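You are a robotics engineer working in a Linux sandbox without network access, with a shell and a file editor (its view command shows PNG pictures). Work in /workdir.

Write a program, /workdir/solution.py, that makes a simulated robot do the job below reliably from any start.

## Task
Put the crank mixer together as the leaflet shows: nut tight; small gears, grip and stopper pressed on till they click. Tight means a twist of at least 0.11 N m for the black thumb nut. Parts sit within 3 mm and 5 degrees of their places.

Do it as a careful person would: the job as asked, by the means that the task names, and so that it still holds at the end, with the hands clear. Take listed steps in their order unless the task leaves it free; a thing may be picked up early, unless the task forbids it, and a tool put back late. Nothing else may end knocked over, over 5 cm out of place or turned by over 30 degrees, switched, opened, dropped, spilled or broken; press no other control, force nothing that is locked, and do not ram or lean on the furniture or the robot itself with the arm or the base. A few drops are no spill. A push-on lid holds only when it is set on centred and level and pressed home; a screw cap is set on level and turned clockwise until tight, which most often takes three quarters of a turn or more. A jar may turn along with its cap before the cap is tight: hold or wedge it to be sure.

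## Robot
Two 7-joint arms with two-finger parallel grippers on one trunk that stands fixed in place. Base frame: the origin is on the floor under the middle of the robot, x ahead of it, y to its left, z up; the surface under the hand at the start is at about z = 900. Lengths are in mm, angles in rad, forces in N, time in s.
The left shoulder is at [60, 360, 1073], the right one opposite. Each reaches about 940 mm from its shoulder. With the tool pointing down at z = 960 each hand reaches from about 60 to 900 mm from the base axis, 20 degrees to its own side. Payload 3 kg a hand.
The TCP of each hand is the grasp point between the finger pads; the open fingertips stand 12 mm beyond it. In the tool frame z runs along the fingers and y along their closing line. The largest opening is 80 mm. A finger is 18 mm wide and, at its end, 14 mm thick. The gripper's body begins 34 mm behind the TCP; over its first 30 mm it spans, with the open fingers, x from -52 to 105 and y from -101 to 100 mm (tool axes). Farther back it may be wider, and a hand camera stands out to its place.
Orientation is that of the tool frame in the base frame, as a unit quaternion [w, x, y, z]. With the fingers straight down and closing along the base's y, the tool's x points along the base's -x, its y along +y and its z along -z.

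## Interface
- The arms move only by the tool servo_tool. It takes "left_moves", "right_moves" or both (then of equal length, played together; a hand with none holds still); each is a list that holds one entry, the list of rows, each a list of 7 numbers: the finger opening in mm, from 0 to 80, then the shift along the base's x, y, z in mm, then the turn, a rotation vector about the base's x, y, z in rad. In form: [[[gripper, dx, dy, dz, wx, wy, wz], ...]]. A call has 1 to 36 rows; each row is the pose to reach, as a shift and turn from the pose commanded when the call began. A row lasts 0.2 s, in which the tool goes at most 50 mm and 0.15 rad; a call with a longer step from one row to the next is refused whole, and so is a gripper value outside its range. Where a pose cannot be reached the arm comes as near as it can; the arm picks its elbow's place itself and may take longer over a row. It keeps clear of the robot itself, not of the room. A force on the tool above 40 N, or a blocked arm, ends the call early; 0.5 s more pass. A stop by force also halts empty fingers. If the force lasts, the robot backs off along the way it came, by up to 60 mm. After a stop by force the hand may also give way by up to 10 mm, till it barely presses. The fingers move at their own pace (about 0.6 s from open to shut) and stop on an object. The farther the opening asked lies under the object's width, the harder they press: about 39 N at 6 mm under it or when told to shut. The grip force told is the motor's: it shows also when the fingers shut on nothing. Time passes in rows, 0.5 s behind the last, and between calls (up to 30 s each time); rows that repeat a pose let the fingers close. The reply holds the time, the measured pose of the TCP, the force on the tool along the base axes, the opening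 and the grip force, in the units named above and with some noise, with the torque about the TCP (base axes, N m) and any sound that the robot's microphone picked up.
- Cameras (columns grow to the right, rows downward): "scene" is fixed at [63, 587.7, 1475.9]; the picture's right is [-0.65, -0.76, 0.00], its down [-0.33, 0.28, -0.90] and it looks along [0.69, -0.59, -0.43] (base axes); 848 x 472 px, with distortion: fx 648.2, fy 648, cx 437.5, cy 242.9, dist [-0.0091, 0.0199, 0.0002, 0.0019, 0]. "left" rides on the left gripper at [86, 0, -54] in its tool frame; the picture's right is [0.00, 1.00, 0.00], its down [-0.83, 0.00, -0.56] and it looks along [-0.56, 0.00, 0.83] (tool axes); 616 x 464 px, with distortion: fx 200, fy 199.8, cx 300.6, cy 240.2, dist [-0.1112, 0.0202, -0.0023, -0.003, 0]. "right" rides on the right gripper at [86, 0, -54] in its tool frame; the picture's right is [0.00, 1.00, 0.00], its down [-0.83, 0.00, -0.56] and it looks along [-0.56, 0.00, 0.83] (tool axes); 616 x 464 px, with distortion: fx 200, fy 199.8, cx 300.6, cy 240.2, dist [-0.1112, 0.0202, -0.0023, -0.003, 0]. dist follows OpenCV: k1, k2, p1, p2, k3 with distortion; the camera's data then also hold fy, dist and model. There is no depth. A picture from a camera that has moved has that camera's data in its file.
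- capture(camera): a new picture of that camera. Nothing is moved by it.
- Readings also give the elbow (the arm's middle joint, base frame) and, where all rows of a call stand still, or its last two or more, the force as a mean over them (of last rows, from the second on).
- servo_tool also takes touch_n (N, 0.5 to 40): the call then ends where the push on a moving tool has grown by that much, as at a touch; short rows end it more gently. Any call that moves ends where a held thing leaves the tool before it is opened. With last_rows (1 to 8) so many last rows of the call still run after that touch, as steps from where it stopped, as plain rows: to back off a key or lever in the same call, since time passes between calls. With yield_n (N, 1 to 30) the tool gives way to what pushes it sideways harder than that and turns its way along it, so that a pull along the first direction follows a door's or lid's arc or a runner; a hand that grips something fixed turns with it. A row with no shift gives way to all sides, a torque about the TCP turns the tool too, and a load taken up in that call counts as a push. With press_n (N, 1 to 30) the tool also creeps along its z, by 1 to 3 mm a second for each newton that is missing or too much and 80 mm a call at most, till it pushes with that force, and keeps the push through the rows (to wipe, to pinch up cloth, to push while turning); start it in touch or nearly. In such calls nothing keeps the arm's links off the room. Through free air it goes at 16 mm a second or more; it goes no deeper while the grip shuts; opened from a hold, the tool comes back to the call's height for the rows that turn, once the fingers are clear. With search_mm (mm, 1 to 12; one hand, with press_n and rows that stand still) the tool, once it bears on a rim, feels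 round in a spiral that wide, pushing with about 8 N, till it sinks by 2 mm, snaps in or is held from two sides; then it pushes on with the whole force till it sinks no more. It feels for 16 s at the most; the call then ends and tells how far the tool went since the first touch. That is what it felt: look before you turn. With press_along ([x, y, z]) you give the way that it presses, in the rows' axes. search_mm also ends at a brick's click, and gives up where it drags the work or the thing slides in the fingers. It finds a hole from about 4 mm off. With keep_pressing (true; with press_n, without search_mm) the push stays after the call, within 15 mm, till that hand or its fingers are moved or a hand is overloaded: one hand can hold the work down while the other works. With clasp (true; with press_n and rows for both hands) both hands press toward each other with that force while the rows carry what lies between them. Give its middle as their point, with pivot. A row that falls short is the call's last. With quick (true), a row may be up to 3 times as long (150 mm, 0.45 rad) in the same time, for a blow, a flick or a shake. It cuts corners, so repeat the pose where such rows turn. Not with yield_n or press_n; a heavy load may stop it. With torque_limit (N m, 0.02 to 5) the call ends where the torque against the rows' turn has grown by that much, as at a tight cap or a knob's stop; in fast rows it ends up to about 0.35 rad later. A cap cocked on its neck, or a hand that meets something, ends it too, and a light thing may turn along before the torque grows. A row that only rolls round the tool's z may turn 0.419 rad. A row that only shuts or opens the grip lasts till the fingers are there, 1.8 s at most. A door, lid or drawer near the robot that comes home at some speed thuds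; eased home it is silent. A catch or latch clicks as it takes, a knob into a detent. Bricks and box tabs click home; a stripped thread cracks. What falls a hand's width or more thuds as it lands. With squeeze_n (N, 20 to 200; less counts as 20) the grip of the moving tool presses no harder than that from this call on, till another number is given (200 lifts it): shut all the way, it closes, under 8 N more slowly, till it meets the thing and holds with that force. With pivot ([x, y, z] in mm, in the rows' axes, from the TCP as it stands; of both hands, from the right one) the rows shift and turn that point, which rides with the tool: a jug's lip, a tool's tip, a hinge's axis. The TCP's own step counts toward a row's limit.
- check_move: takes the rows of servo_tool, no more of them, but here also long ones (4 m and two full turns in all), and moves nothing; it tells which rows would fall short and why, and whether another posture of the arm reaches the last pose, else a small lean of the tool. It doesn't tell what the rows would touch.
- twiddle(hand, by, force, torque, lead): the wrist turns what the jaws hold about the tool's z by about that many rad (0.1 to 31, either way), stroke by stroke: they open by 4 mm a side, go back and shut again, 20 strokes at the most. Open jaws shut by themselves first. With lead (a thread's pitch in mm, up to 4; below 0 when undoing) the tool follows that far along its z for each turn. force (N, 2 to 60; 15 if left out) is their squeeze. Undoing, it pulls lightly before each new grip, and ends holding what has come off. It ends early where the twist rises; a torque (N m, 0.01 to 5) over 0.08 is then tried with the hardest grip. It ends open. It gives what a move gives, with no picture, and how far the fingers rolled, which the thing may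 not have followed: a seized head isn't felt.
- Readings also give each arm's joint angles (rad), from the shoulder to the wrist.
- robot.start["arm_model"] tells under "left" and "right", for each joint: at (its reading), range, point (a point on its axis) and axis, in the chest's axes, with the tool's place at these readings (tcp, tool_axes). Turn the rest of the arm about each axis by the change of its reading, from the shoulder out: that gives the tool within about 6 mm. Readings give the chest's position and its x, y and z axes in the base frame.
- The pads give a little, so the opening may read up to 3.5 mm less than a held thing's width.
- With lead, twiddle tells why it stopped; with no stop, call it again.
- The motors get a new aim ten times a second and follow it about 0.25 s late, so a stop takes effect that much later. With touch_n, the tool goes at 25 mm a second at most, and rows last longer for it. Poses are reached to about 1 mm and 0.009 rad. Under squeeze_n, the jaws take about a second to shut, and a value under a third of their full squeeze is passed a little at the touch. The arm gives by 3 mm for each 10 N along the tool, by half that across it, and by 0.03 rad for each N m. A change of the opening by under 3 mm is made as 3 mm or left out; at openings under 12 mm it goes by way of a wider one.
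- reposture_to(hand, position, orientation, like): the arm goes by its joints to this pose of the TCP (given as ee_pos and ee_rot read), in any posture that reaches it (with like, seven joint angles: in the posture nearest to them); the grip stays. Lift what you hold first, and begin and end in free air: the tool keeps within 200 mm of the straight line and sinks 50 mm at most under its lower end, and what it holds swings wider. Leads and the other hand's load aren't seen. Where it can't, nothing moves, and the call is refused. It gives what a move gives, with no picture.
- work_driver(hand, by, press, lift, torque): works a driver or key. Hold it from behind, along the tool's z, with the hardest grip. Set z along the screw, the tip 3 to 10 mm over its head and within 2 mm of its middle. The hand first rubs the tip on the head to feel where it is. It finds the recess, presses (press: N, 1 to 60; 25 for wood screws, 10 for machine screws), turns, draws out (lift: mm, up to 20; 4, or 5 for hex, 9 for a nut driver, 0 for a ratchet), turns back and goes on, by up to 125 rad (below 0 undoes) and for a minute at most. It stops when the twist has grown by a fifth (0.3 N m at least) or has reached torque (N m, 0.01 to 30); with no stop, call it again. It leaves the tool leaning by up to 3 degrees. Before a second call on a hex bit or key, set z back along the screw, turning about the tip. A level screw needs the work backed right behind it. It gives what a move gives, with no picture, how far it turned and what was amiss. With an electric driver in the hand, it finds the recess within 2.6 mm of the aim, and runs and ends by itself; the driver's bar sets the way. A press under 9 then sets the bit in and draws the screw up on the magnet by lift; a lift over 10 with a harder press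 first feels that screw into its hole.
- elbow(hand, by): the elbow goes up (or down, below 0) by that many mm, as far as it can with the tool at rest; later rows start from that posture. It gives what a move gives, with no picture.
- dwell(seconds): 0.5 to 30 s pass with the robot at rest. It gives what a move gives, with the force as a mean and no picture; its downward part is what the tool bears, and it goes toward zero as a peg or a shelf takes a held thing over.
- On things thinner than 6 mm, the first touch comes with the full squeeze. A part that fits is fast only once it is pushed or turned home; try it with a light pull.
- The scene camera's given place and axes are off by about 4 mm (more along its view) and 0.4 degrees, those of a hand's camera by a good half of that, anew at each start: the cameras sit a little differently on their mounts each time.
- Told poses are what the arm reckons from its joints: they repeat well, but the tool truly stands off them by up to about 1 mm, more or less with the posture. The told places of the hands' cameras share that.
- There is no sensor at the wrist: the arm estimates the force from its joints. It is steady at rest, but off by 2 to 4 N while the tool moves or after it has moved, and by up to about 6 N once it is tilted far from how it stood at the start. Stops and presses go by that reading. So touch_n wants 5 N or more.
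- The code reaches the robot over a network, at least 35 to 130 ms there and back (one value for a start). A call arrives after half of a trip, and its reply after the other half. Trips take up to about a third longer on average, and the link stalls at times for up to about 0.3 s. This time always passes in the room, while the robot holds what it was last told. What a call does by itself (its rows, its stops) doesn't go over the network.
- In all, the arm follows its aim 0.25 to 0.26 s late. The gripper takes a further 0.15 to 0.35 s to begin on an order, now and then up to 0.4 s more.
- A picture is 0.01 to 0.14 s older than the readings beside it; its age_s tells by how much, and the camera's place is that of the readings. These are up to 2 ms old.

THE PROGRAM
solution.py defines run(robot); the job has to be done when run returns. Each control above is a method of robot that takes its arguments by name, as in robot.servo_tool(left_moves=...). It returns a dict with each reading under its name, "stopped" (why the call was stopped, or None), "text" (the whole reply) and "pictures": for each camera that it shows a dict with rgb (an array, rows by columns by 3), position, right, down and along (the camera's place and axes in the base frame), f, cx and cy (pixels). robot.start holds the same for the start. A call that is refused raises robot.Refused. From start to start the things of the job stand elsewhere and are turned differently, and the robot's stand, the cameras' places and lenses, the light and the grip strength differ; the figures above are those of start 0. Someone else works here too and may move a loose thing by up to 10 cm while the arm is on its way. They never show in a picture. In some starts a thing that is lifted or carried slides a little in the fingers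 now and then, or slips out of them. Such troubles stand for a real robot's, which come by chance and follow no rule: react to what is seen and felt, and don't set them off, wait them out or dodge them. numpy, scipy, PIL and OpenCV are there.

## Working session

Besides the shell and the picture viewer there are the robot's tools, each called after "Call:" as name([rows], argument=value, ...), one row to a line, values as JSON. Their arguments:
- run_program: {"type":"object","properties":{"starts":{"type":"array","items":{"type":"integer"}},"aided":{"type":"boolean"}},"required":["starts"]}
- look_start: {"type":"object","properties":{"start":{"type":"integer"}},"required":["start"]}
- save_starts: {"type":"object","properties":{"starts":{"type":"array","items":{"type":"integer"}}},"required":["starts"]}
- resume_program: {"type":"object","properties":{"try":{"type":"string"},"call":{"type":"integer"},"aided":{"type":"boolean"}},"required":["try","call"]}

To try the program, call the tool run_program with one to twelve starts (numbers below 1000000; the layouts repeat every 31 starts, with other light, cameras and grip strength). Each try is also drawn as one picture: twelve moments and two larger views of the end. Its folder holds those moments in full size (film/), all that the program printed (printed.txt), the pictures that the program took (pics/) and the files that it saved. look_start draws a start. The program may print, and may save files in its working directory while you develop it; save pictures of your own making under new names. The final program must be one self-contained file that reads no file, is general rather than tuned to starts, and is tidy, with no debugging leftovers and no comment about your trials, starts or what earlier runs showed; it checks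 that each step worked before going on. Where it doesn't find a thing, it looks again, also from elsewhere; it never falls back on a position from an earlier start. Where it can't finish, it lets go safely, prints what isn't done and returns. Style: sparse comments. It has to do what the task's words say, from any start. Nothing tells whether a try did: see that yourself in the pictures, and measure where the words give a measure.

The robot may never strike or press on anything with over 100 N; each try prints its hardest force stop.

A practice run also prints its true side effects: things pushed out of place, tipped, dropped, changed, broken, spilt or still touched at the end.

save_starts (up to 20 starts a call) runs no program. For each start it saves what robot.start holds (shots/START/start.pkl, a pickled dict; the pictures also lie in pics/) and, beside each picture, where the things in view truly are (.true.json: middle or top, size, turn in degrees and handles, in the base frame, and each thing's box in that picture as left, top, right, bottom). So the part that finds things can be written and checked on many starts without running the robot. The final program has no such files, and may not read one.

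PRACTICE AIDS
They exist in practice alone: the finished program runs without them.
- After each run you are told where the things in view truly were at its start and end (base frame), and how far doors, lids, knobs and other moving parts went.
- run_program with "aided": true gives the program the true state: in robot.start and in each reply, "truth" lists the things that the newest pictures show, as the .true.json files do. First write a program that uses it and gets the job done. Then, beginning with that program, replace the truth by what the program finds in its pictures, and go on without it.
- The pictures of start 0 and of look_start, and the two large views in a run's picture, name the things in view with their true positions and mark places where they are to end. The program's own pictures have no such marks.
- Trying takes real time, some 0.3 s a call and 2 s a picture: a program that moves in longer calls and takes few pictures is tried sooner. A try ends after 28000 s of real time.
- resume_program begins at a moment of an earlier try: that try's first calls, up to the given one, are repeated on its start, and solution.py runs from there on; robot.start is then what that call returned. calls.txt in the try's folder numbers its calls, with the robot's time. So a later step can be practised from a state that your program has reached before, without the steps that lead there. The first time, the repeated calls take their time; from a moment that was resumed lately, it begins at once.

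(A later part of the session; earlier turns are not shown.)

```bash
cd /workdir && cat src/b_vision.py; ls runs/023_start100; cat dev/hooks.py dev/build.py dev/t.py
```

```text
# ---------------------------------------------------------------- vision

WOOD = np.array([0.22, -0.32, 5.05])  # log red/green, log blue/green, log brightness


class View:
    """A hand camera's picture, with the hand as it stood."""

    def __init__(self, picture, mount, tool, width):
        self.focal = np.array([picture['f'], picture.get('fy', picture['f'])])
        self.centre = np.array([picture['cx'], picture['cy']]) - 0.5
        self.dist = np.array(picture.get('dist', np.zeros(5)), float)
        self.rgb = picture['rgb'].astype(np.float32)
        self.tool = tool
        self.hand = [(PALM, tool)] + [(FINGER, tool @ upright(0, s * width / 2, 0, (1 - s) * QUARTER)) for s in (1, -1)]
        self.remount(mount)
        smooth = cv2.GaussianBlur(self.rgb, (0, 0), 0.7)
        mixed = smooth @ np.float32([[0.25, 0.8, 0.3], [0.4, -0.8, 0.3], [0.15, 0, -0.6]])
        level = cv2.GaussianBlur(smooth.max(2), (0, 0), 2.5)[..., None] + 50
        gx, gy = (cv2.Scharr(mixed, -1, *d, scale=1 / 32) / level for d in ((1, 0), (0, 1)))
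        self.tensor = np.dstack([(gx * gx).sum(2), (gx * gy).sum(2), (gy * gy).sum(2)])
        self.grain = max(0.008, 2.2 * np.sqrt(np.median(self.tensor[..., 0] + self.tensor[..., 2])))
        grid = lattice(np.arange(0, smooth.shape[1], 5), np.arange(0, 5 * smooth.shape[0] // 6, 5))
        grid = grid[(abs(self.hit(grid, COUNTER + 50)[:, :2] - (700, 0)) < (200, 430)).all(1)]
        self.paints = paints(smooth, grid)

    def remount(self, mount):
        self.camera = self.tool @ mount
        self.eye = self.camera.p

    def distort(self, q):
        k1, k2, p1, p2, k3 = self.dist
        x, y = q[..., 0], q[..., 1]
        r2 = x * x + y * y
        k = 1 + r2 * (k1 + r2 * (k2 + r2 * k3))
        return np.stack([x * k + 2 * p1 * x * y + p2 * (r2 + 2 * x * x), y * k + p1 * (r2 + 2 * y * y) + 2 * p2 * x * y], -1)

    def pixel(self, points):
        q = (points - self.eye) @ self.camera.R
        q = q[..., :2] / np.maximum(q[..., 2:], 1e-3)
        return np.where(norm(q)[..., None] < 2.0, self.distort(np.clip(q, -2, 2)) * self.focal + self.centre, -99)

    def hit(self, pixels, z):
        aim = q = (np.asarray(pixels, float) - self.centre) / self.focal
        for _ in range(20):
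            q = q + aim - self.distort(q)
        way = np.concatenate([q, np.ones_like(q[..., :1])], -1) @ self.camera.R.T
        return self.eye + way * ((z - self.eye[2]) / np.minimum(way[..., 2], -1e-3))[..., None]

    def inside(self, pixels, margin=4):
        return ((pixels > margin) & (pixels < np.array(self.rgb.shape[1::-1]) - margin - 1)).all(-1)

    def shows(self, points, others=()):
        free = self.inside(self.pixel(points))
        for shape, pose in [*self.hand, *others]:
            free[free] = ~shape.hides(pose, points[free], self.eye)
        return free

    def cover(self, things, but=None):
        """The pixels that these shapes cover, but for their solids of one paint."""
        image = np.zeros(self.rgb.shape[:2], np.uint8)
        for shape, pose in things:
            for solid in shape.solids:
                pixels = self.pixel(pose(solid.corners))
                pixels = pixels[pixels[:, 0] != -99]
                if solid.paint != but and len(pixels) > 2:
                    cv2.fillConvexPoly(image, cv2.convexHull(np.int32(8 * pixels)), 1, shift=3)
        return image

    def contrast(self, pixels, normals):
        """Strength of the picture's edges across and along the given normals."""
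        t = sample(self.tensor, pixels)
        x, y = normals[..., 0], normals[..., 1]
        across = np.maximum(t[..., 0] * x * x + 2 * t[..., 1] * x * y + t[..., 2] * y * y, 0)
        return np.sqrt(across), np.sqrt(np.maximum(t[..., 0] + t[..., 2] - across, 0))

    def agreement(self, pixels, normals):
        across, along = self.contrast(pixels, normals)
        return (across - along) / (across + along + self.grain)


def paints(rgb, work):
    """Masks of the colours, judged against the wood among the work area's pixels so that the light doesn't matter."""
    log = np.log(rgb + 10)
    tones = np.dstack([log[..., 0] - log[..., 1], log[..., 2] - log[..., 1], log.max(2)])
    wood = tones[work[:, 1], work[:, 0]]
    wood = np.vstack([WOOD, wood[(abs(wood - WOOD) < (0.15, 0.16, 0.7)).all(1)]])
    a, b, light = np.moveaxis(tones - np.median(wood, 0), 2, 0)
    hue = b + 1.5 * a  # glare doesn't change it for wood
    masks = {'wood': (abs(a) < 0.1) & (abs(b) < 0.13) & (light > -0.5),
             'red': (hue > 0.2) & (a > 0.05), 'yellow': (hue < -0.12) & (a > -0.28) & (b < 0.12), 'teal': a < -0.3,
             'white': (abs(a + 0.17) < 0.14) & (b > 0.15) & (light > -0.6),
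             'black': (abs(a + 0.12) < 0.2) & (b > 0.05) & (light < -0.7)}
    return {name: mask.astype(np.float32) for name, mask in masks.items()}


def told_camera(picture):
    u, _, vt = np.linalg.svd(np.array([picture['right'], picture['down'], picture['along']], float).T)
    return Pose(picture['position'], u @ vt)


def sample(image, pixels):
    flat = pixels.reshape(-1, 2).astype(np.float32)
    rows = np.pad(flat, ((0, -len(flat) % 1024 or 1024), (0, 0))).reshape(-1, 1024, 2)
    values = cv2.remap(image, rows, None, cv2.INTER_LINEAR).reshape(-1, *image.shape[2:])
    return values[:len(flat)].reshape(pixels.shape[:-1] + image.shape[2:])


def edges_in(view, shape, pose, others=()):
    """The shape's visible edges: points in its own frame, and their normals in the picture."""
    points, ways = shape.outline(pose.inv()(view.eye))
    free = view.shows(pose(points), others)
    points, ways = points[free], ways[free]
    step = view.pixel(pose(points + 0.1 * ways)) - view.pixel(pose(points))
    return points, step[:, ::-1] * [1, -1] / (norm(step)[:, None] + 1e-9)


def quality(shape, pose, views, others=()):
    scores = [np.zeros(8)]
    for view in views:
        points, normals = edges_in(view, shape, pose, others)
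        scores.append(view.agreement(view.pixel(pose(points)), normals))
    return float(np.concatenate(scores).mean())


def scan(shape, poses, shifts, views, others=()):
    """The pose, among the given ones moved by each of the shifts, whose edges agree best with the pictures."""
    best = (-1, poses[0])
    for pose in poses:
        total, count = np.zeros(len(shifts)), 8
        for view in views:
            points, normals = edges_in(view, shape, pose, others)
            some = slice(None, None, len(points) // 160 + 1)
            total += view.agreement(view.pixel(pose(points[some]) + shifts[:, None]), normals[some]).sum(1)
            count += len(points[some])
        if total.max() / count > best[0]:
            best = (total.max() / count, pose.moved(shifts[total.argmax()]))
    return best[1]


def refine(shape, pose, views, spread, others=(), frame=None, blurs=(2.0, 1.3, 0.9, 0.9)):
    """Draws the shape's edges onto the pictures' edges. spread: how far it may shift and turn along the frame's axes."""
    frame = frame or Pose(pose.p)
    spread, start, state = np.array(spread, float), pose, np.zeros(6)
    offsets = around(6, 0.5)

    def placed(s):
        change = s * spread
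        return frame @ Pose(change[:3], turn(change[3:])) @ frame.inv() @ start

    for blur in blurs:
        pose, slopes, profiles = placed(state), [], []
        for view in views:
            points, normals = edges_in(view, shape, pose, others)
            pixels = view.pixel(pose(points))
            slopes.append(np.stack([((view.pixel(placed(state + d)(points)) - pixels) * normals).sum(1) / 0.01
                                    for d in np.eye(6) * 0.01], 1))
            across, along = view.contrast(pixels[:, None] + offsets[:, None] * normals[:, None], normals[:, None])
            strength = np.maximum(across - 0.5 * along, 0) ** 2
            profiles.append(strength / (strength.max(1, keepdims=True) + view.grain ** 2))
        slopes, profiles, step = np.vstack(slopes), np.vstack(profiles), np.zeros(6)
        for _ in range(12):
            pull = profiles * np.exp(-0.5 * ((offsets - (slopes @ step)[:, None]) / blur) ** 2)
            weight = pull.sum(1) / (pull.sum(1) + 1.5 * blur)
            aim = pull @ offsets / (pull.sum(1) + 1e-9)
            step = np.linalg.solve(slopes.T * weight @ slopes + np.eye(6), slopes.T @ (weight * aim) - state)
        state = state + step
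    return placed(state)


def calibrate(views):
    """Where the camera really sits on its mount, from pictures that show the open fingers."""
    pose, camera, views = views[0].tool, views[0].camera, [copy.copy(view) for view in views]
    for view in views:
        view.camera, view.eye, view.hand = camera, camera.p, []
    for reach, step in ((1.0, 1.0), (0.2, 0.3)):
        shifts = lattice(around(5 * reach, step), around(5 * reach, step), around(10 * reach, 1.5 * step))
        pose = scan(JAWS, [pose], shifts @ camera.R.T, views)
    pose = refine(JAWS, pose, views, (1.3, 1.3, 3, 0.004, 0.004, 0.004), frame=camera)
    return pose.inv() @ camera


class Board:
    """The wooden board: its height is where both cameras agree on its outline."""

    def __init__(self, views):
        ground = lattice(np.arange(400, 1000, 4), np.arange(-560, 560, 4)).reshape(150, -1, 2)

        def wood(z):
            points = np.dstack([ground, np.full(ground.shape[:2], z)])
            return [sample(v.paints['wood'], v.pixel(points)) > 0.5 for v in views]

        def overlap(z):
            masks = wood(z)
            return np.all(masks, 0).sum() / (np.any(masks, 0).sum() + 1)

        self.top = float(max(np.arange(COUNTER, COUNTER + 130, 3), key=overlap))
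        mask = cv2.morphologyEx(np.any(wood(self.top), 0).astype(np.uint8), cv2.MORPH_OPEN, np.ones((7, 7)))
        count, labels, stats, _ = cv2.connectedComponentsWithStats(mask)
        if count < 2 or stats[1:, 4].max() < 5000:
            raise Trouble('the board is not in sight')
        inside = ground[labels == 1 + stats[1:, 4].argmax()]
        self.low, self.high = np.percentile(inside, [0.3, 99.7], axis=0)
        self.middle = (self.low + self.high) / 2
        self.clutter = ground[~np.all(wood(self.top), 0) & self.holds(ground, 15)]

    def holds(self, xy, margin=0):
        return np.all((xy[..., :2] > self.low + margin) & (xy[..., :2] < self.high - margin), -1)

    def spots(self, step, margin):
        xy = lattice(*(np.arange(a + margin, b - margin, step) for a, b in zip(self.low, self.high)))
        return np.c_[xy, np.full(len(xy), self.top)]


def stencil(view, shape, pose):
    """The shape's coloured pixels and a band round the whole shape."""
    whole = view.cover([(shape, pose)])
    inner = whole * (1 - view.cover([(shape, pose)], shape.paint))
    size = 2 * int(2 + np.sqrt(inner.sum()) / 14) + 1
    return inner, cv2.dilate(inner, cv2.getStructuringElement(cv2.MORPH_ELLIPSE, (size, size))) * (1 - whole)


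def likeness(view, shape, pose, others=()):
    """The share of the shape's colour where it would show, less the share right beside it."""
    free = 1 - view.cover([*view.hand, *others])
    inner, band = (mask * free for mask in stencil(view, shape, pose))
    paint = view.paints[shape.paint]
    return (paint * inner).sum() / (inner.sum() + 10) - (paint * band).sum() / (band.sum() + 10)


def evidence(view, shape, pose, others=()):
    return likeness(view, shape, pose, others) + quality(shape, pose, [view], others)


def slide(view, shape, pose, paint, reach):
    """Moves the shape, level, to where its outline best holds the painted pixels. Gives the match and the pose."""
    inner, band = stencil(view, shape, pose)
    if inner.sum() < 15:
        return -1, pose
    x, y, w, h = cv2.boundingRect(inner + band)
    pattern = np.float32(inner / inner.sum() - band / band.sum())[y:y + h, x:x + w]
    reach = int(reach * max(w, h)) + 2
    match = cv2.matchTemplate(np.pad(paint, reach)[y:y + h + 2 * reach, x:x + w + 2 * reach], pattern, cv2.TM_CCORR)
    _, score, _, at = cv2.minMaxLoc(match)
    middle = pose(shape.middle)
    return score, pose.moved(view.hit(view.pixel(middle) + at - reach, middle[2]) - middle)


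def settle(shape, pose, views, others=(), reach=2.5, swing=0.1):
    """The exact place of a shape that stands about at this pose."""
    turns = around(swing, min(0.15, 2.0 / shape.radius)) if shape.period else [0]
    shifts = lattice(around(reach, max(0.7, reach / 5)), around(reach, max(0.7, reach / 5)), [0])
    pose = scan(shape, [Pose(pose.p, turn(UP * a) @ pose.R) for a in turns], shifts, views, others)
    return refine(shape, pose, views, (2, 2, 0.02, 1e-4, 1e-4, 0.06 if shape.period else 1e-4), others)


def find_painted(shape, view, board, z, others=()):
    """Places where the shape may stand with its foot at this height, the likeliest first."""
    paint = view.paints[shape.paint] * (1 - view.cover([*view.hand, *others]))
    rows, columns = np.nonzero(paint)
    paint[rows, columns] = board.holds(view.hit(np.c_[columns, rows], z + shape.middle[2]), -10)
    _, _, stats, centres = cv2.connectedComponentsWithStats(paint.astype(np.uint8))
    found = []
    for area, centre in zip(stats[1:, 4], centres[1:]):
        seed = view.hit(centre, z + shape.middle[2])
        turns = np.arange(0, shape.period, 0.1) if shape.period and not shape.disc else [0]
        poses = [upright(*seed, a) @ Pose(-shape.middle) for a in turns]
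        if area < 0.15 * stencil(view, shape, poses[0])[0].sum():
            continue
        pose = max((slide(view, shape, pose, paint, 0.5) for pose in poses), key=lambda match: match[0])[1]
        score, pose = slide(view, shape, pose, paint, 0.1)
        if score > 0.35 and all(norm(pose.p - other.p) > shape.radius for other in found):
            found.append(settle(shape, pose, [view], others, swing=shape.period / 2 if shape.disc else 0.1))
    return sorted(found, key=lambda pose: -likeness(view, shape, pose, others))


def find_beaters(views, board, others):
    """Beaters have no colour of their own: they stand where every view shows clutter along an upright line."""
    spots = board.spots(2.5, 15)
    total = np.where(np.any([norm(spots - pose.p) < shape.radius + 10 for shape, pose in others], 0), -np.inf, 0)
    glass = [(GLASS, pose) for shape, pose in others if shape is JAR]
    for view in views:
        busy = np.sqrt(view.tensor[..., 0] + view.tensor[..., 2])
        busy = cv2.GaussianBlur(busy / (busy + 2 * view.grain), (0, 0), 1)
        free = 1 - cv2.dilate(view.cover([*view.hand, *others, *glass]), np.ones((5, 5)))
        points = spots[:, None] + np.arange(3, 80, 4)[:, None] * UP
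        behind = view.eye + (points - view.eye) * (view.eye[2] - board.top) / (view.eye[2] - points[..., 2:])
        pixels = view.pixel(points)
        shown = (sample(np.float32(free), pixels) > 0.9) & board.holds(behind, 10)
        total += (np.log(sample(busy, pixels) / 0.35 + 0.1) * shown).sum(1)
    found = []
    for _ in range(4):
        spot = spots[total.argmax()]
        total[norm(spots - spot) < 35] = -np.inf
        found.append(settle(BEATER, Pose(spot), views, others, reach=6, swing=QUARTER / 2))
    return sorted(found, key=lambda pose: -quality(BEATER, pose, views, others))
calls.txt
film
film.png
pics
printed.txt
solution.py


# DEV hooks
import pickle, time, traceback
np.set_printoptions(precision=2, suppress=True, linewidth=200)
import builtins
_log = open('log.txt', 'w')
def print(*a):
    builtins.print(*a, file=_log, flush=True)
    if a and isinstance(a[0], str) and not a[0].startswith((' ', 'stock')): builtins.print(*a)
_NAMES = {'mixer jar': JAR, 'wire beater': BEATER, 'geared lid': LID, 'large yellow gear': WHEEL, 'gear cover': COVER, 'white crank': CRANK, 'small red gear': PINION, 'black thumb nut': NUT, 'red crank grip': GRIP, 'teal stopper': STOPPER}
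_S = {'n': 0, 'clock': 0, 'job': None, 'truth': []}
def _tposes(T):
    out = []
    for t in T:
        if t['name'] in _NAMES and 'yaw' in t:
            s = _NAMES[t['name']]; P = upright(t['centre'][0], t['centre'][1], t['foot_top_z'][0], np.radians(t['yaw'] + 90))
            if s is CRANK: P = P @ Pose((0, 24.5, 0))
            P.t = t; out.append((s, P))
    return out
def _true(shape, pose, T):
    shape = next((s for s in _NAMES.values() if s.name == shape.name), shape)
    c = [p for s, p in _tposes(T) if s is shape]
    return min(c, key=lambda p: norm(p.p - pose.p)) if c else None
def _err(shape, pose, T, tool=None):
    t = _true(shape, pose, T)
    if not t: return f'at {pose.p.round(1)} yaw {np.degrees(pose.yaw):.1f}'
    d = pose.p - t.p
    if tool is not None:
        h = tool.R[:, 1]; d = np.array([d[0] * h[1] - d[1] * h[0], d[0] * h[0] + d[1] * h[1], d[2]])
    return f'err {d.round(1)}' + (f' yaw {np.degrees(wrap(pose.yaw - t.yaw, shape.period)):.1f}' if shape.period else '') + (f" tilt {t.t['tilt']}" if t.t['tilt'] > 1 else '')
def note(tag, shape, pose, view, others):
    print(f"   #{view.n} {tag} {shape.name} L{likeness(view, shape, pose, others) if shape.paint != 'metal' else 0:.2f} q{quality(shape, pose, [view], others):.2f}", _err(shape, pose, view.truth, view.tool))
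def _six(a, b):
    d = a @ b.inv(); return f'{(a.p - b.p).round(1)} pitch {np.degrees(rotvec(d.R)[1]):.1f}'
def note_hold(part, view, fit, a, b, steady, slid, has):
    print(f"   #{view.n} hold q{fit:.2f} steady q{a:.2f}" + (f' loose q{b:.2f} {_six(slid, part.reference[1])}' if b else ''), 'SLID' * bool(has), _err(part.shape, view.tool @ part.held, view.truth, view.tool))
def note_aim(part, seat, arm):
    print('   aim off', ((arm.tool @ part.held).p - seat.p)[:2].round(1), 'stance', arm.stance.round(2))
def trace(tag, arm, v=None):
    print(f" t{_S['clock']:.0f} {arm.name} {tag}" + (f' dz {v:.1f} F{arm.push} w{arm.width}' if v is not None else '') + '')
_read = Arm.read
def read(self, reply):
    _read(self, reply); _S['clock'] = reply['clock']
    extra = [l for l in reply['text'].split('\n') if not any(l.startswith(k) for k in ('clock', 'left_', 'right_', 'chest', 'left joints', 'right joints', 'head pan')) and 'as much as was asked' not in l and 'stops so far' not in l]
    if extra and reply['clock'] > 0: print(f"   t{reply['clock']} !", *[e[:200] for e in extra])
Arm.read = read
def look(self):
    rep = self.robot.capture(camera=self.name)
    v = View(rep['pictures'][self.name], self.mount, self.tool, self.width); v.truth = rep.get('truth') or []; v.n = _S['n']
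    job = _S['job']; rep['hand'] = (self.tool.p, self.tool.R, self.width); rep['mount'] = (self.mount.p, self.mount.R)
    rep['things'] = [(s.name, p.p, p.R) for s, p in job.things()]; rep['top'] = job.board.top
    rep['load'] = job.load and (job.load.shape.name, job.load.held.p, job.load.held.R)
    pickle.dump(rep, open(f"p{_S['n']:03d}_{self.name}.pkl", 'wb')); _S['n'] += 1
    return v
Arm.look = look
_stock = Job.take_stock
def take_stock(self, views):
    t = time.process_time(); m = _stock(self, views); T = [t for v in views for t in v.truth]
    bad = [(s, p) for s, p in self.things() if _true(s, p, T) and (norm(_true(s, p, T).p - p.p) > 2.2 or _true(s, p, T).t['tilt'] > 2 or s.period and abs(wrap(_true(s, p, T).yaw - p.yaw, s.period)) > 0.05)]
    print(f'stock top {self.board.top:.1f} bias {self.arms[1].bias:.1f} missing {m} cpu {time.process_time() - t:.0f}:', '; '.join(f'{s.name} {_err(s, p, T)}' for s, p in bad))
    odd = {(t['name'], tuple(t['centre']), t['tilt']) for t in T if t['name'] in _NAMES and (t.get('tilt', 0) > 4 or t['foot_top_z'][0] < 960)}
    if odd: print(' odd', odd)
    return m
Job.take_stock = take_stock
_init = Job.__init__
def init(self, robot):
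    _S['job'] = self; _init(self, robot)
Job.__init__ = init
_recover = Job.recover
def recover(self, trouble):
    _S['troubles'] = _S.get('troubles', 0) + 1
    if _S['troubles'] > _S.get('most', 6): raise Trouble('dev: too many troubles')
    _recover(self, trouble)
Job.recover = recover
import glob,sys,re
src=''.join(open(f).read() for f in sorted(glob.glob('/workdir/src/[a-z]_*.py')))
if 'final' in sys.argv:
    src=''.join(l for l in src.splitlines(True) if not l.rstrip().endswith('# DEV'))
else:
    src+=open('/workdir/dev/hooks.py').read()
    for f in sys.argv[1:]: src+='\n'+open(f).read()
compile(src,'solution.py','exec')
open('/workdir/solution.py','w').write(src)
print(len(src.splitlines()),'lines')
import json,sys,glob,pickle,time,re
for f in sorted(glob.glob('/workdir/src/[a-z]_*.py')): exec(compile(open(f).read(),f,'exec'))
np.set_printoptions(precision=2,suppress=True,linewidth=200)
NOM=Pose([85.75,0,-54.68],turn(np.radians([-26.8,-26.8,87.08])))
def lv(f,mount=None):
    r=pickle.load(open(f,'rb')); pic=list(r['pictures'].values())[0]
    if 'hand' in r: p,R,w=r['hand']; tool=Pose(p,R)
    else:
        tool=told_camera(pic)@NOM.inv(); w=80
    if mount is None: mount=Pose(*r['mount']) if 'mount' in r else NOM
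    v=View(pic,mount,tool,w); v.truth=r.get('truth',[]); v.name=f.split('/')[-1][:-4]; v.rep=r; return v
NAMES={'mixer jar':JAR,'wire beater':BEATER,'geared lid':LID,'large yellow gear':WHEEL,'gear cover':COVER,'white crank':CRANK,'small red gear':PINION,'black thumb nut':NUT,'red crank grip':GRIP,'teal stopper':STOPPER}
def tposes(T):
    out=[]
    for t in T:
        if t['name'] in NAMES:
            s=NAMES[t['name']]; P=upright(t['centre'][0],t['centre'][1],t['foot_top_z'][0],np.radians(t['yaw']+90))
            if s is CRANK: P=P@Pose((0,24,0))
            out.append((s,P))
    return out
def tile(v,items,size=300,others=(),centre=None,rad=None,raw=False,title=''):
    s,P=items[0]; px=v.pixel(P(s.corners)); c=(px.min(0)+px.max(0))/2 if centre is None else np.array(centre); r=rad or np.ptp(px,axis=0).max()*0.62+4; k=size/(2*r)
    M=np.array([[-k,0,size/2+k*c[0]],[0,-k,size/2+k*c[1]]])
    im=cv2.warpAffine(v.rgb,M,(size,size),flags=cv2.INTER_CUBIC); im=np.clip(im,0,255).astype(np.uint8)[...,::-1].copy()
    if not raw:
      for i,(s,P) in enumerate(items):
        if s in (FINGER,PALM): pts=s.outline(P.inv()(v.eye))[0]
        else: pts,_=edges_in(v,s,P,others)
        for q in v.pixel(P(pts))@M[:,:2].T+M[:,2]: cv2.circle(im,(int(q[0]*8),int(q[1]*8)),8,[(255,0,0),(255,0,255),(0,255,0)][i%3],-1,cv2.LINE_AA,3)
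    cv2.putText(im,title or v.name,(3,12),0,0.42,(0,255,255),1); return im
def sheet(ims,cols,out='pics/m.png'):
    ims=list(ims)
    while len(ims)%cols: ims.append(np.zeros_like(ims[0]))
    cv2.imwrite(out,np.vstack([np.hstack(ims[i:i+cols]) for i in range(0,len(ims),cols)]))
def mt(m): return np.r_[m.p,np.degrees(rotvec(m.R))]
def startview(n,h,mount=NOM):
    r=pickle.load(open(f'shots/{n}/start.pkl','rb'))
    v=View(r['pictures'][h],mount,Pose(r[h+'_ee_pos'],Rotation.from_quat(np.roll(r[h+'_ee_rot'],-1)).as_matrix()),80); v.name=f'{n}{h}'; v.truth=json.load(open(f'shots/{n}/pics/000_{h}.true.json'))['things']; return v
def md(m): return mt(NOM.inv()@m)
class Ax:
    def __init__(s,xr,yr,size=640):
        s.im=np.full((size,size,3),255,np.uint8); s.o=np.array([xr[0],yr[1]]); s.k=np.array([size/(xr[1]-xr[0]),-size/(yr[1]-yr[0])])
        for t in np.arange(-4,4,.25):
            x,y=((t-s.o)*s.k).astype(int); cv2.line(s.im,(x,0),(x,size),(220,)*3); cv2.line(s.im,(0,y),(size,y),(220,)*3); cv2.putText(s.im,str(t),(x,size-3),0,.35,(0,0,0)); cv2.putText(s.im,str(t),(0,y),0,.35,(0,0,0))
    def plot(s,x,y,*a,c=(0,0,0),ms=2):
        for q in (np.c_[x,y]-s.o)*s.k: cv2.circle(s.im,tuple(map(int,q)),ms-1,c,-1)
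def alltruth(n):
    T={}
    for h in ('left','right','scene'):
        for t in json.load(open(f'shots/{n}/pics/000_{h}.true.json'))['things']: T[t['name'],tuple(t['centre'])]=t
    return list(T.values())
COL={'wood':(60,130,190),'red':(0,0,255),'yellow':(0,255,255),'teal':(200,200,0),'white':(255,255,255),'black':(120,0,120)}
def painted(v):
    im=np.zeros(v.rgb.shape,np.uint8)
    for k,c in COL.items(): im[v.paints[k]>0]=c
    return im
def bgr(v): return v.rgb.astype(np.uint8)[...,::-1].copy()
SH={s.name:s for s in (JAR,BEATER,LID,PINION,WHEEL,COVER,CRANK,NUT,GRIP,STOPPER)}
def rv(run,n):
    v=lv(glob.glob(f'runs/{run}/p{n:03d}_*.pkl')[0]); v.things=[(SH[a],Pose(p,R)) for a,p,R in v.rep['things']]; v.T=tposes(v.truth); return v
def tr(v,s): return [p for x,p in v.T if x is s]
```

View /workdir/runs/023_start100/film.png

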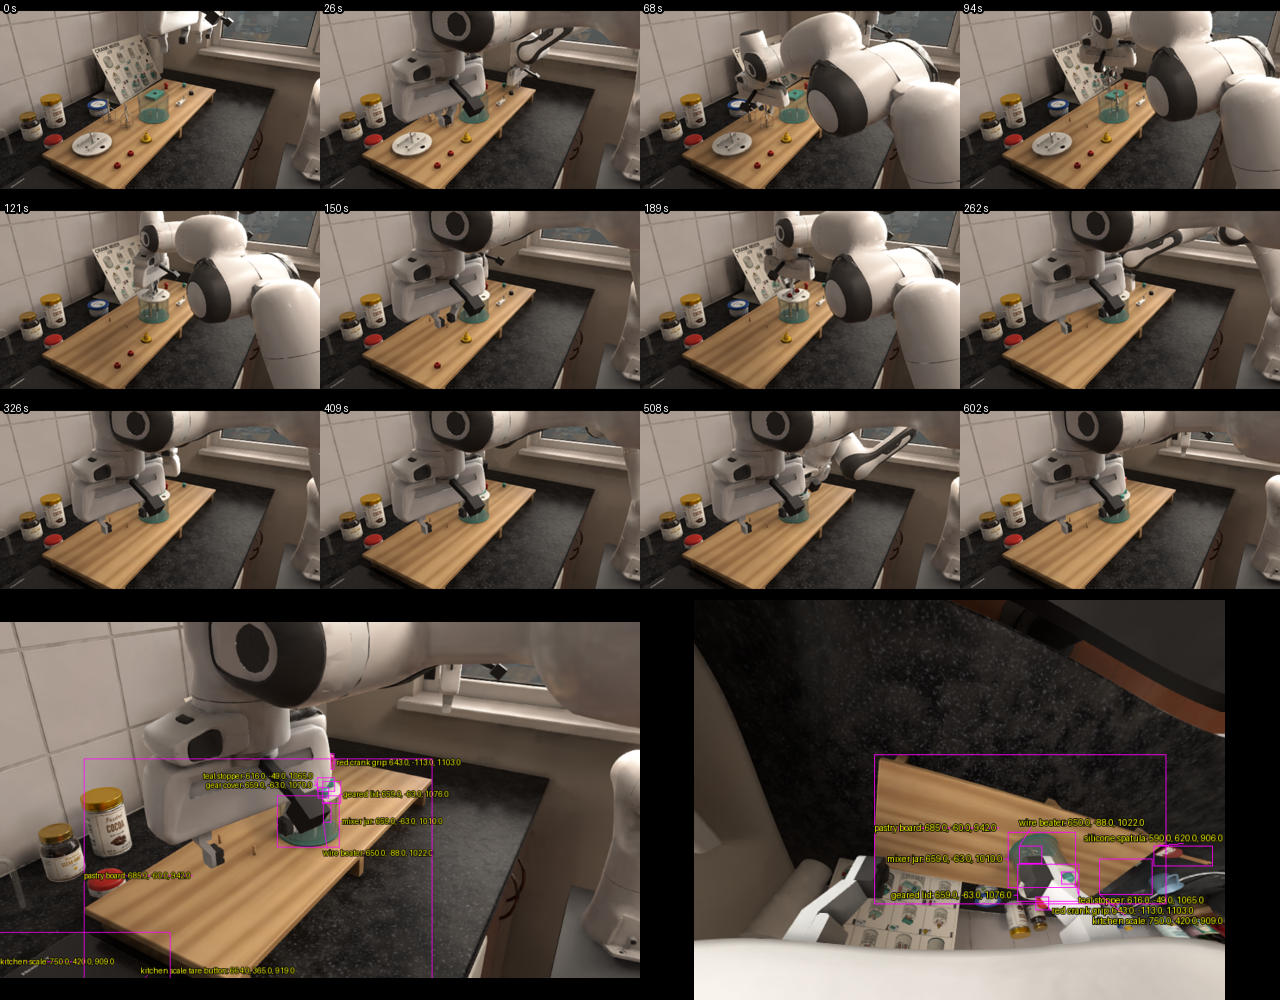

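```bash
cd /workdir && cat runs/023_start100/printed.txt; cat runs/023_start110/printed.txt; head -c 3000 runs/023_start100/calls.txt; wc -l runs/023_start*/calls.txt; ls runs/023_start100/pics | head -50
```

```text
large gear: the fingers did not close on it
The mixer is assembled.
crank: there is no way to its seat with this hold
The mixer is assembled.
1 5.8 s servo_tool
2 6.5 s servo_tool
3 11.5 s servo_tool
4 12.8 s servo_tool
5 14.5 s servo_tool
6 17.2 s servo_tool
7 21.2 s servo_tool
8 26.2 s servo_tool
9 27.6 s servo_tool
10 29.3 s servo_tool
11 31.1 s servo_tool
12 31.2 s capture
13 33.4 s servo_tool
14 33.5 s capture
15 36.2 s servo_tool
16 39.2 s servo_tool
17 39.3 s capture
18 41.5 s servo_tool
19 41.6 s capture
20 63.0 s servo_tool
21 63.0 s capture
22 64.0 s servo_tool
23 64.1 s capture
24 65.1 s servo_tool
25 68.5 s servo_tool
26 69.7 s servo_tool
27 69.7 s capture
28 72.4 s servo_tool
29 72.5 s capture
30 74.5 s servo_tool
31 74.5 s capture
32 75.5 s servo_tool
33 79.3 s servo_tool
34 80.5 s servo_tool
35 81.7 s servo_tool
36 81.7 s capture
37 84.2 s servo_tool
38 84.3 s capture
39 85.3 s servo_tool
40 85.4 s capture
41 86.4 s servo_tool
42 89.8 s servo_tool
43 90.9 s servo_tool
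44 91.0 s capture
45 93.7 s servo_tool
46 93.7 s capture
47 96.0 s servo_tool
48 96.0 s capture
49 97.1 s servo_tool
50 100.5 s servo_tool
51 101.4 s servo_tool
52 102.6 s servo_tool
53 102.7 s capture
54 106.1 s servo_tool
55 106.2 s capture
56 107.7 s servo_tool
57 107.8 s capture
58 108.7 s servo_tool
59 111.7 s servo_tool
60 112.9 s servo_tool
61 113.0 s capture
62 116.4 s servo_tool
63 116.5 s capture
64 117.4 s servo_tool
65 120.6 s servo_tool
66 121.6 s servo_tool
67 122.6 s servo_tool
68 122.6 s capture
69 127.0 s servo_tool
70 131.4 s servo_tool
71 131.5 s capture
72 134.0 s servo_tool
73 134.1 s capture
74 135.1 s servo_tool
75 136.6 s servo_tool
76 137.8 s servo_tool
77 137.9 s capture
78 141.7 s servo_tool
79 141.8 s capture
80 143.6 s servo_tool
81 143.6 s capture
82 144.8 s servo_tool
83 146.2 s servo_tool
84 147.3 s servo_tool
85 148.3 s servo_tool
86 148.4 s capture
87 150.0 s servo_tool
88 152.6 s servo_tool
89 154.5 s servo_tool
90 156.3 s servo_tool
91 157.3 s servo_tool
92 160.4 s servo_tool
93 164.4 s servo_tool
94 164.5 s capture
95 165.5 s servo_tool
96 165.6 s capture
97 166.5 s servo_tool
98 168.0 s servo_tool
99 169.2 s servo_tool
100 169.3 s capture
101 173.1 s servo_tool
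102 173.1 s capture
103 175.1 s servo_tool
104 175.1 s capture
105 176.3 s servo_tool
106 177.7 s servo_tool
107 178.9 s servo_tool
108 179.8 s servo_tool
109 179.9 s capture
110 181.6 s servo_tool
111 184.1 s servo_tool
112 186.3 s servo_tool
113 188.1 s servo_tool
114 189.2 s servo_tool
115 191.3 s servo_tool
116 191.4 s capture
117 193.7 s servo_tool
118 193.8 s capture
119 194.6 s servo_tool
120 196.6 s servo_tool
121 197.8 s servo_tool
122 198.9 s servo_tool
123 203.1 s servo_tool
124 203.2 s capture
125 205.4 s servo_tool
126 205.5 s capture
127 208.7 s servo_tool
128 210.9 s servo_tool
129 211.0 s capture
130 213.3 s servo_tool
131 213.4 s capture
132 232.7 s servo_tool
133 232.7 s capture
134 235.0 s servo_tool
135 235.1 s capture
136 235.9 s servo_tool
137 237.9 s servo_tool
138 239.1 s servo_tool
139 239.1 s capture
140 242.8 s servo_tool
141 242.8 s capture
142 244.2 s servo_tool
143 248.9 s servo_tool  355 runs/023_start100/calls.txt
  329 runs/023_start101/calls.txt
  356 runs/023_start102/calls.txt
  320 runs/023_start103/calls.txt
  322 runs/023_start104/calls.txt
  342 runs/023_start105/calls.txt
  330 runs/023_start106/calls.txt
  329 runs/023_start107/calls.txt
  326 runs/023_start108/calls.txt
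  336 runs/023_start109/calls.txt
  348 runs/023_start110/calls.txt
  320 runs/023_start111/calls.txt
 4013 total
000_left.json
000_left.png
000_right.json
000_right.png
000_scene.json
000_scene.png
016_right.json
016_right.png
019_right.json
019_right.png
023_left.json
023_left.png
025_left.json
025_left.png
028_left.json
028_left.png
030_left.json
030_left.png
035_left.json
035_left.png
037_left.json
037_left.png
040_left.json
040_left.png
046_left.json
046_left.png
048_left.json
048_left.png
050_left.json
050_left.png
055_left.json
055_left.png
058_left.json
058_left.png
060_left.json
060_left.png
066_left.json
066_left.png
069_left.json
069_left.png
071_left.json
071_left.png
076_left.json
076_left.png
078_left.json
078_left.png
084_left.json
084_left.png
088_right.json
088_right.png
```

View /workdir/start0/pics/000_scene.png

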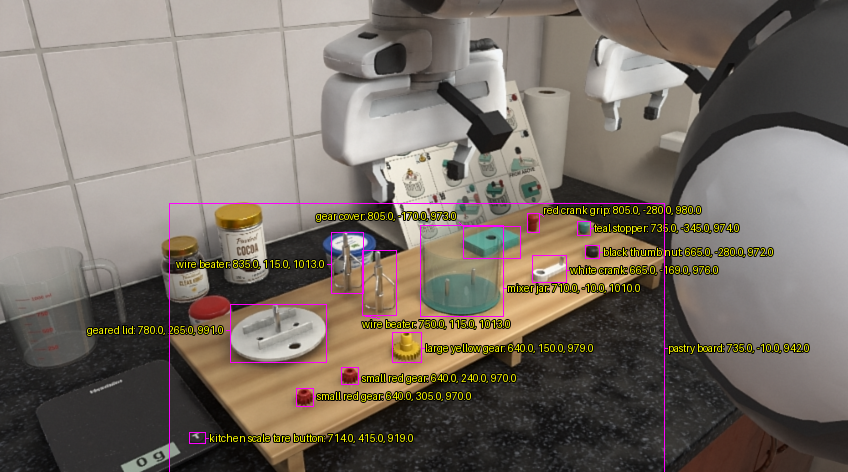

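```bash
cd /workdir && ls runs/023_start100/pics | grep png | tr '\n' ' '; echo; ls runs/023_start110/pics | grep png | tr '\n' ' '; echo; cat runs/023_start100/pics/084_left.json; ls shots | head -40; cat shots/0/pics/000_scene.true.json | head -c 2500
```

```text
000_left.png 000_right.png 000_scene.png 016_right.png 019_right.png 023_left.png 025_left.png 028_left.png 030_left.png 035_left.png 037_left.png 040_left.png 046_left.png 048_left.png 050_left.png 055_left.png 058_left.png 060_left.png 066_left.png 069_left.png 071_left.png 076_left.png 078_left.png 084_left.png 088_right.png 091_right.png 095_right.png 098_right.png 100_right.png 105_right.png 115_left.png 117_left.png 122_left.png 124_left.png 126_left.png 132_left.png 140_left.png 142_left.png 149_left.png 151_left.png 154_right.png 156_right.png 159_right.png 161_right.png 165_right.png 167_right.png 173_right.png 175_right.png 177_right.png 182_right.png 184_right.png 189_right.png 192_right.png 194_right.png 198_right.png 200_right.png 206_right.png 208_right.png 210_right.png 214_right.png 217_right.png 301_right.png 304_right.png 307_right.png 315_right.png 317_right.png 320_right.png 322_right.png 326_right.png 328_right.png 333_right.png 342_right.png 344_right.png 348_right.png 350_right.png 352_right.png 362_right.png 371_right.png 373_right.png 383_left.png 385_left.png 394_right.png 397_right.png 
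000_left.png 000_right.png 000_scene.png 017_right.png 019_right.png 023_left.png 026_left.png 029_left.png 031_left.png 040_left.png 042_left.png 044_left.png 050_left.png 052_left.png 055_left.png 061_left.png 063_left.png 066_left.png 071_left.png 073_left.png 076_left.png 082_left.png 084_left.png 086_left.png 091_left.png 093_left.png 099_left.png 101_left.png 104_left.png 108_left.png 110_left.png 113_left.png 118_left.png 126_left.png 129_left.png 133_left.png 135_left.png 137_left.png 143_left.png 151_left.png 153_left.png 157_left.png 160_left.png 165_left.png 169_right.png 171_right.png 175_right.png 178_right.png 183_right.png 185_right.png 188_right.png 192_right.png 194_right.png 197_right.png 203_right.png 205_right.png 210_right.png 212_right.png 217_right.png 219_right.png 222_right.png 226_right.png 228_right.png 313_right.png 316_right.png 318_right.png 327_right.png 329_right.png 331_right.png 333_right.png 338_right.png 340_right.png 345_right.png 352_right.png 355_right.png 359_right.png 361_right.png 363_right.png 368_right.png 377_right.png 379_right.png 388_left.png 391_left.png 
{"position": [573.9, -60.6, 1191.0], "right": [-0.0091, 0.9999, 0.0014], "down": [0.8278, 0.0067, 0.561], "along": [0.561, 0.0062, -0.8278], "f": 200.0, "cx": 300.6, "cy": 240.2, "fy": 199.8, "dist": [-0.1112, 0.0202, -0.0023, -0.003, 0], "model": "radial", "age_s": 0.043}0
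1
10
11
12
13
14
15
16
17
18
19
2
20
21
22
23
24
25
26
27
28
29
3
30
31
32
33
4
5
6
7
8
9
{"time_s": 0.0, "things": [{"name": "mixer jar", "centre": [710.0, -10.0, 1010.0], "size": [126.0, 126.0, 92.0], "yaw": -90.0, "tilt": 0, "foot_top_z": [964.0, 1056.0], "box": [420, 225, 503, 316]}, {"name": "wire beater", "centre": [835.0, 115.0, 1013.0], "size": [39.0, 39.0, 99.0], "yaw": -90.0, "tilt": 0, "foot_top_z": [964.0, 1063.0], "box": [331, 232, 363, 293]}, {"name": "wire beater", "centre": [750.0, 115.0, 1013.0], "size": [39.0, 39.0, 99.0], "yaw": -90.0, "tilt": 0, "foot_top_z": [964.0, 1063.0], "box": [362, 250, 396, 315]}, {"name": "geared lid", "centre": [780.0, 265.0, 991.0], "size": [128.0, 128.0, 54.0], "yaw": -90.0, "tilt": 0, "foot_top_z": [964.0, 1018.0], "box": [230, 304, 326, 362]}, {"name": "large yellow gear", "centre": [640.0, 150.0, 979.0], "size": [35.0, 35.0, 30.0], "yaw": -90.0, "tilt": 0, "foot_top_z": [964.0, 994.0], "box": [392, 332, 421, 362]}, {"name": "gear cover", "centre": [805.0, -170.0, 973.0], "size": [90.0, 58.0, 17.0], "yaw": -90.0, "tilt": 0, "foot_top_z": [964.0, 981.0], "box": [463, 226, 520, 258]}, {"name": "white crank", "centre": [665.0, -169.0, 976.0], "size": [72.0, 24.0, 25.0], "yaw": -90.0, "tilt": 0, "foot_top_z": [964.0, 989.0], "box": [532, 255, 566, 282]}, {"name": "small red gear", "centre": [640.0, 305.0, 970.0], "size": [17.0, 17.0, 13.0], "yaw": -90.0, "tilt": 0, "foot_top_z": [964.0, 977.0], "box": [296, 388, 313, 406]}, {"name": "small red gear", "centre": [640.0, 240.0, 970.0], "size": [17.0, 17.0, 13.0], "yaw": -90.0, "tilt": 0, "foot_top_z": [964.0, 977.0], "box": [341, 367, 358, 384]}, {"name": "black thumb nut", "centre": [665.0, -280.0, 972.0], "size": [22.0, 22.0, 16.0], "yaw": -90.0, "tilt": 0, "foot_top_z": [964.0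, 980.0], "box": [585, 245, 599, 258]}, {"name": "red crank grip", "centre": [805.0, -280.0, 980.0], "size": [22.0, 22.0, 32.0], "yaw": -90.0, "tilt": 0, "foot_top_z": [964.0, 996.0], "box": [527, 213, 539, 232]}, {"name": "teal stopper", "centre": [735.0, -345.0, 974.0], "size": [21.0, 21.0, 21.0], "yaw": -90.0, "tilt": 0, "foot_top_z": [964.0, 985.0], "box": [577, 221, 590, 235]}, {"name": "pastry board", "centre": [735.0, -10.0, 942.0], "size": [780.0, 310.0, 84.0], "yaw": -90.0, "tilt": 0, "foot_top_z": [900.0, 984.0], "box": [169, 203, 664, 489]}, {"name": "kitchen scale tare button", "centre": [714.0, 415.0, 919.0], "handles": [[714.0, 415.0, 921.0]], "moves": "slides", "axis": [0.0, 0.0, -1.0], "now": -0.0, "shut_open": [0.0, 2.0], "box": [189, 432, 205, 443]}]}
```

```bash
cd /workdir && python3 -c "
import cv2,numpy as np
def im(r,n): 
    a=cv2.imread(f'runs/023_start{r}/pics/{n}.png'); a=cv2.rotate(a,cv2.ROTATE_180); cv2.putText(a,f'{r} {n}',(5,20),0,0.7,(0,255,255),2); return cv2.resize(a,(462,348))
A=[im(100,n) for n in ('117_left','122_left','124_left','126_left','132_left','140_left','142_left','149_left','151_left')]
cv2.imwrite('pics/m.png',np.vstack([np.hstack(A[i:i+3]) for i in range(0,9,3)]))
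"; sed -n 112,135p runs/023_start100/calls.txt | tr '\n' ';'
```

```text
112 186.3 s servo_tool;113 188.1 s servo_tool;114 189.2 s servo_tool;115 191.3 s servo_tool;116 191.4 s capture;117 193.7 s servo_tool;118 193.8 s capture;119 194.6 s servo_tool;120 196.6 s servo_tool;121 197.8 s servo_tool;122 198.9 s servo_tool;123 203.1 s servo_tool;124 203.2 s capture;125 205.4 s servo_tool;126 205.5 s capture;127 208.7 s servo_tool;128 210.9 s servo_tool;129 211.0 s capture;130 213.3 s servo_tool;131 213.4 s capture;132 232.7 s servo_tool;133 232.7 s capture;134 235.0 s servo_tool;135 235.1 s capture;
```

View /workdir/pics/m.png

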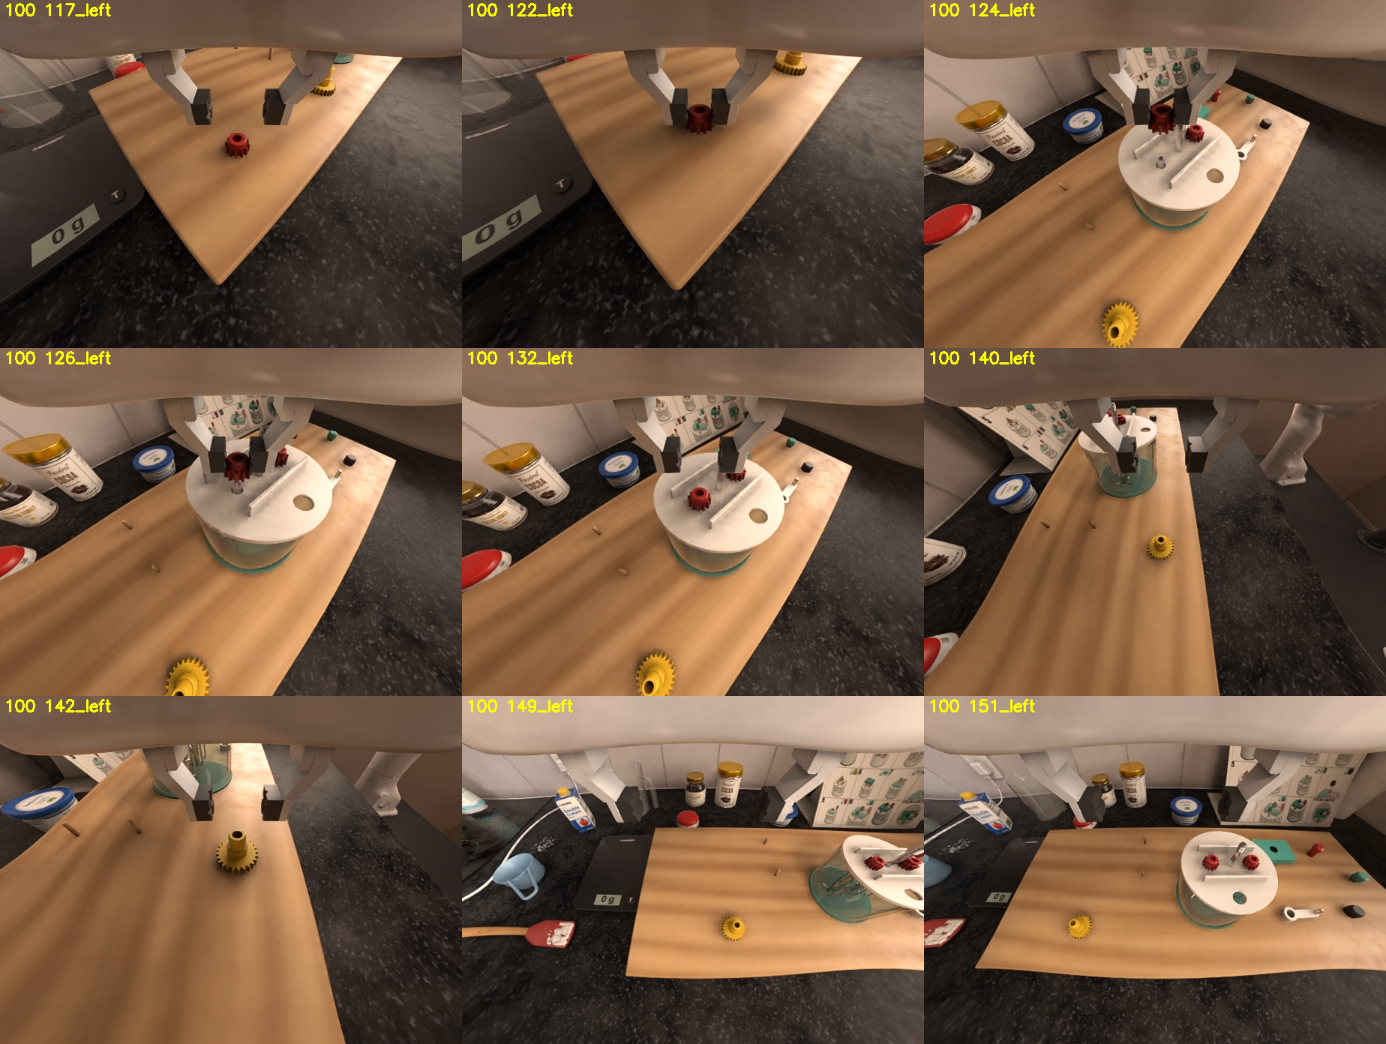

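```bash
cd /workdir && python3 -c "
import cv2,numpy as np
def im(r,n): 
    a=cv2.imread(f'runs/023_start{r}/pics/{n}.png'); a=cv2.rotate(a,cv2.ROTATE_180); cv2.putText(a,f'{r} {n}',(5,20),0,0.7,(0,255,255),2); return cv2.resize(a,(462,348))
A=[im(110,n+'_right') for n in ('178','183','185','188','192','194','197','203','205')]
cv2.imwrite('pics/m.png',np.vstack([np.hstack(A[i:i+3]) for i in range(0,9,3)]))
"
```

```text
(no output)
```

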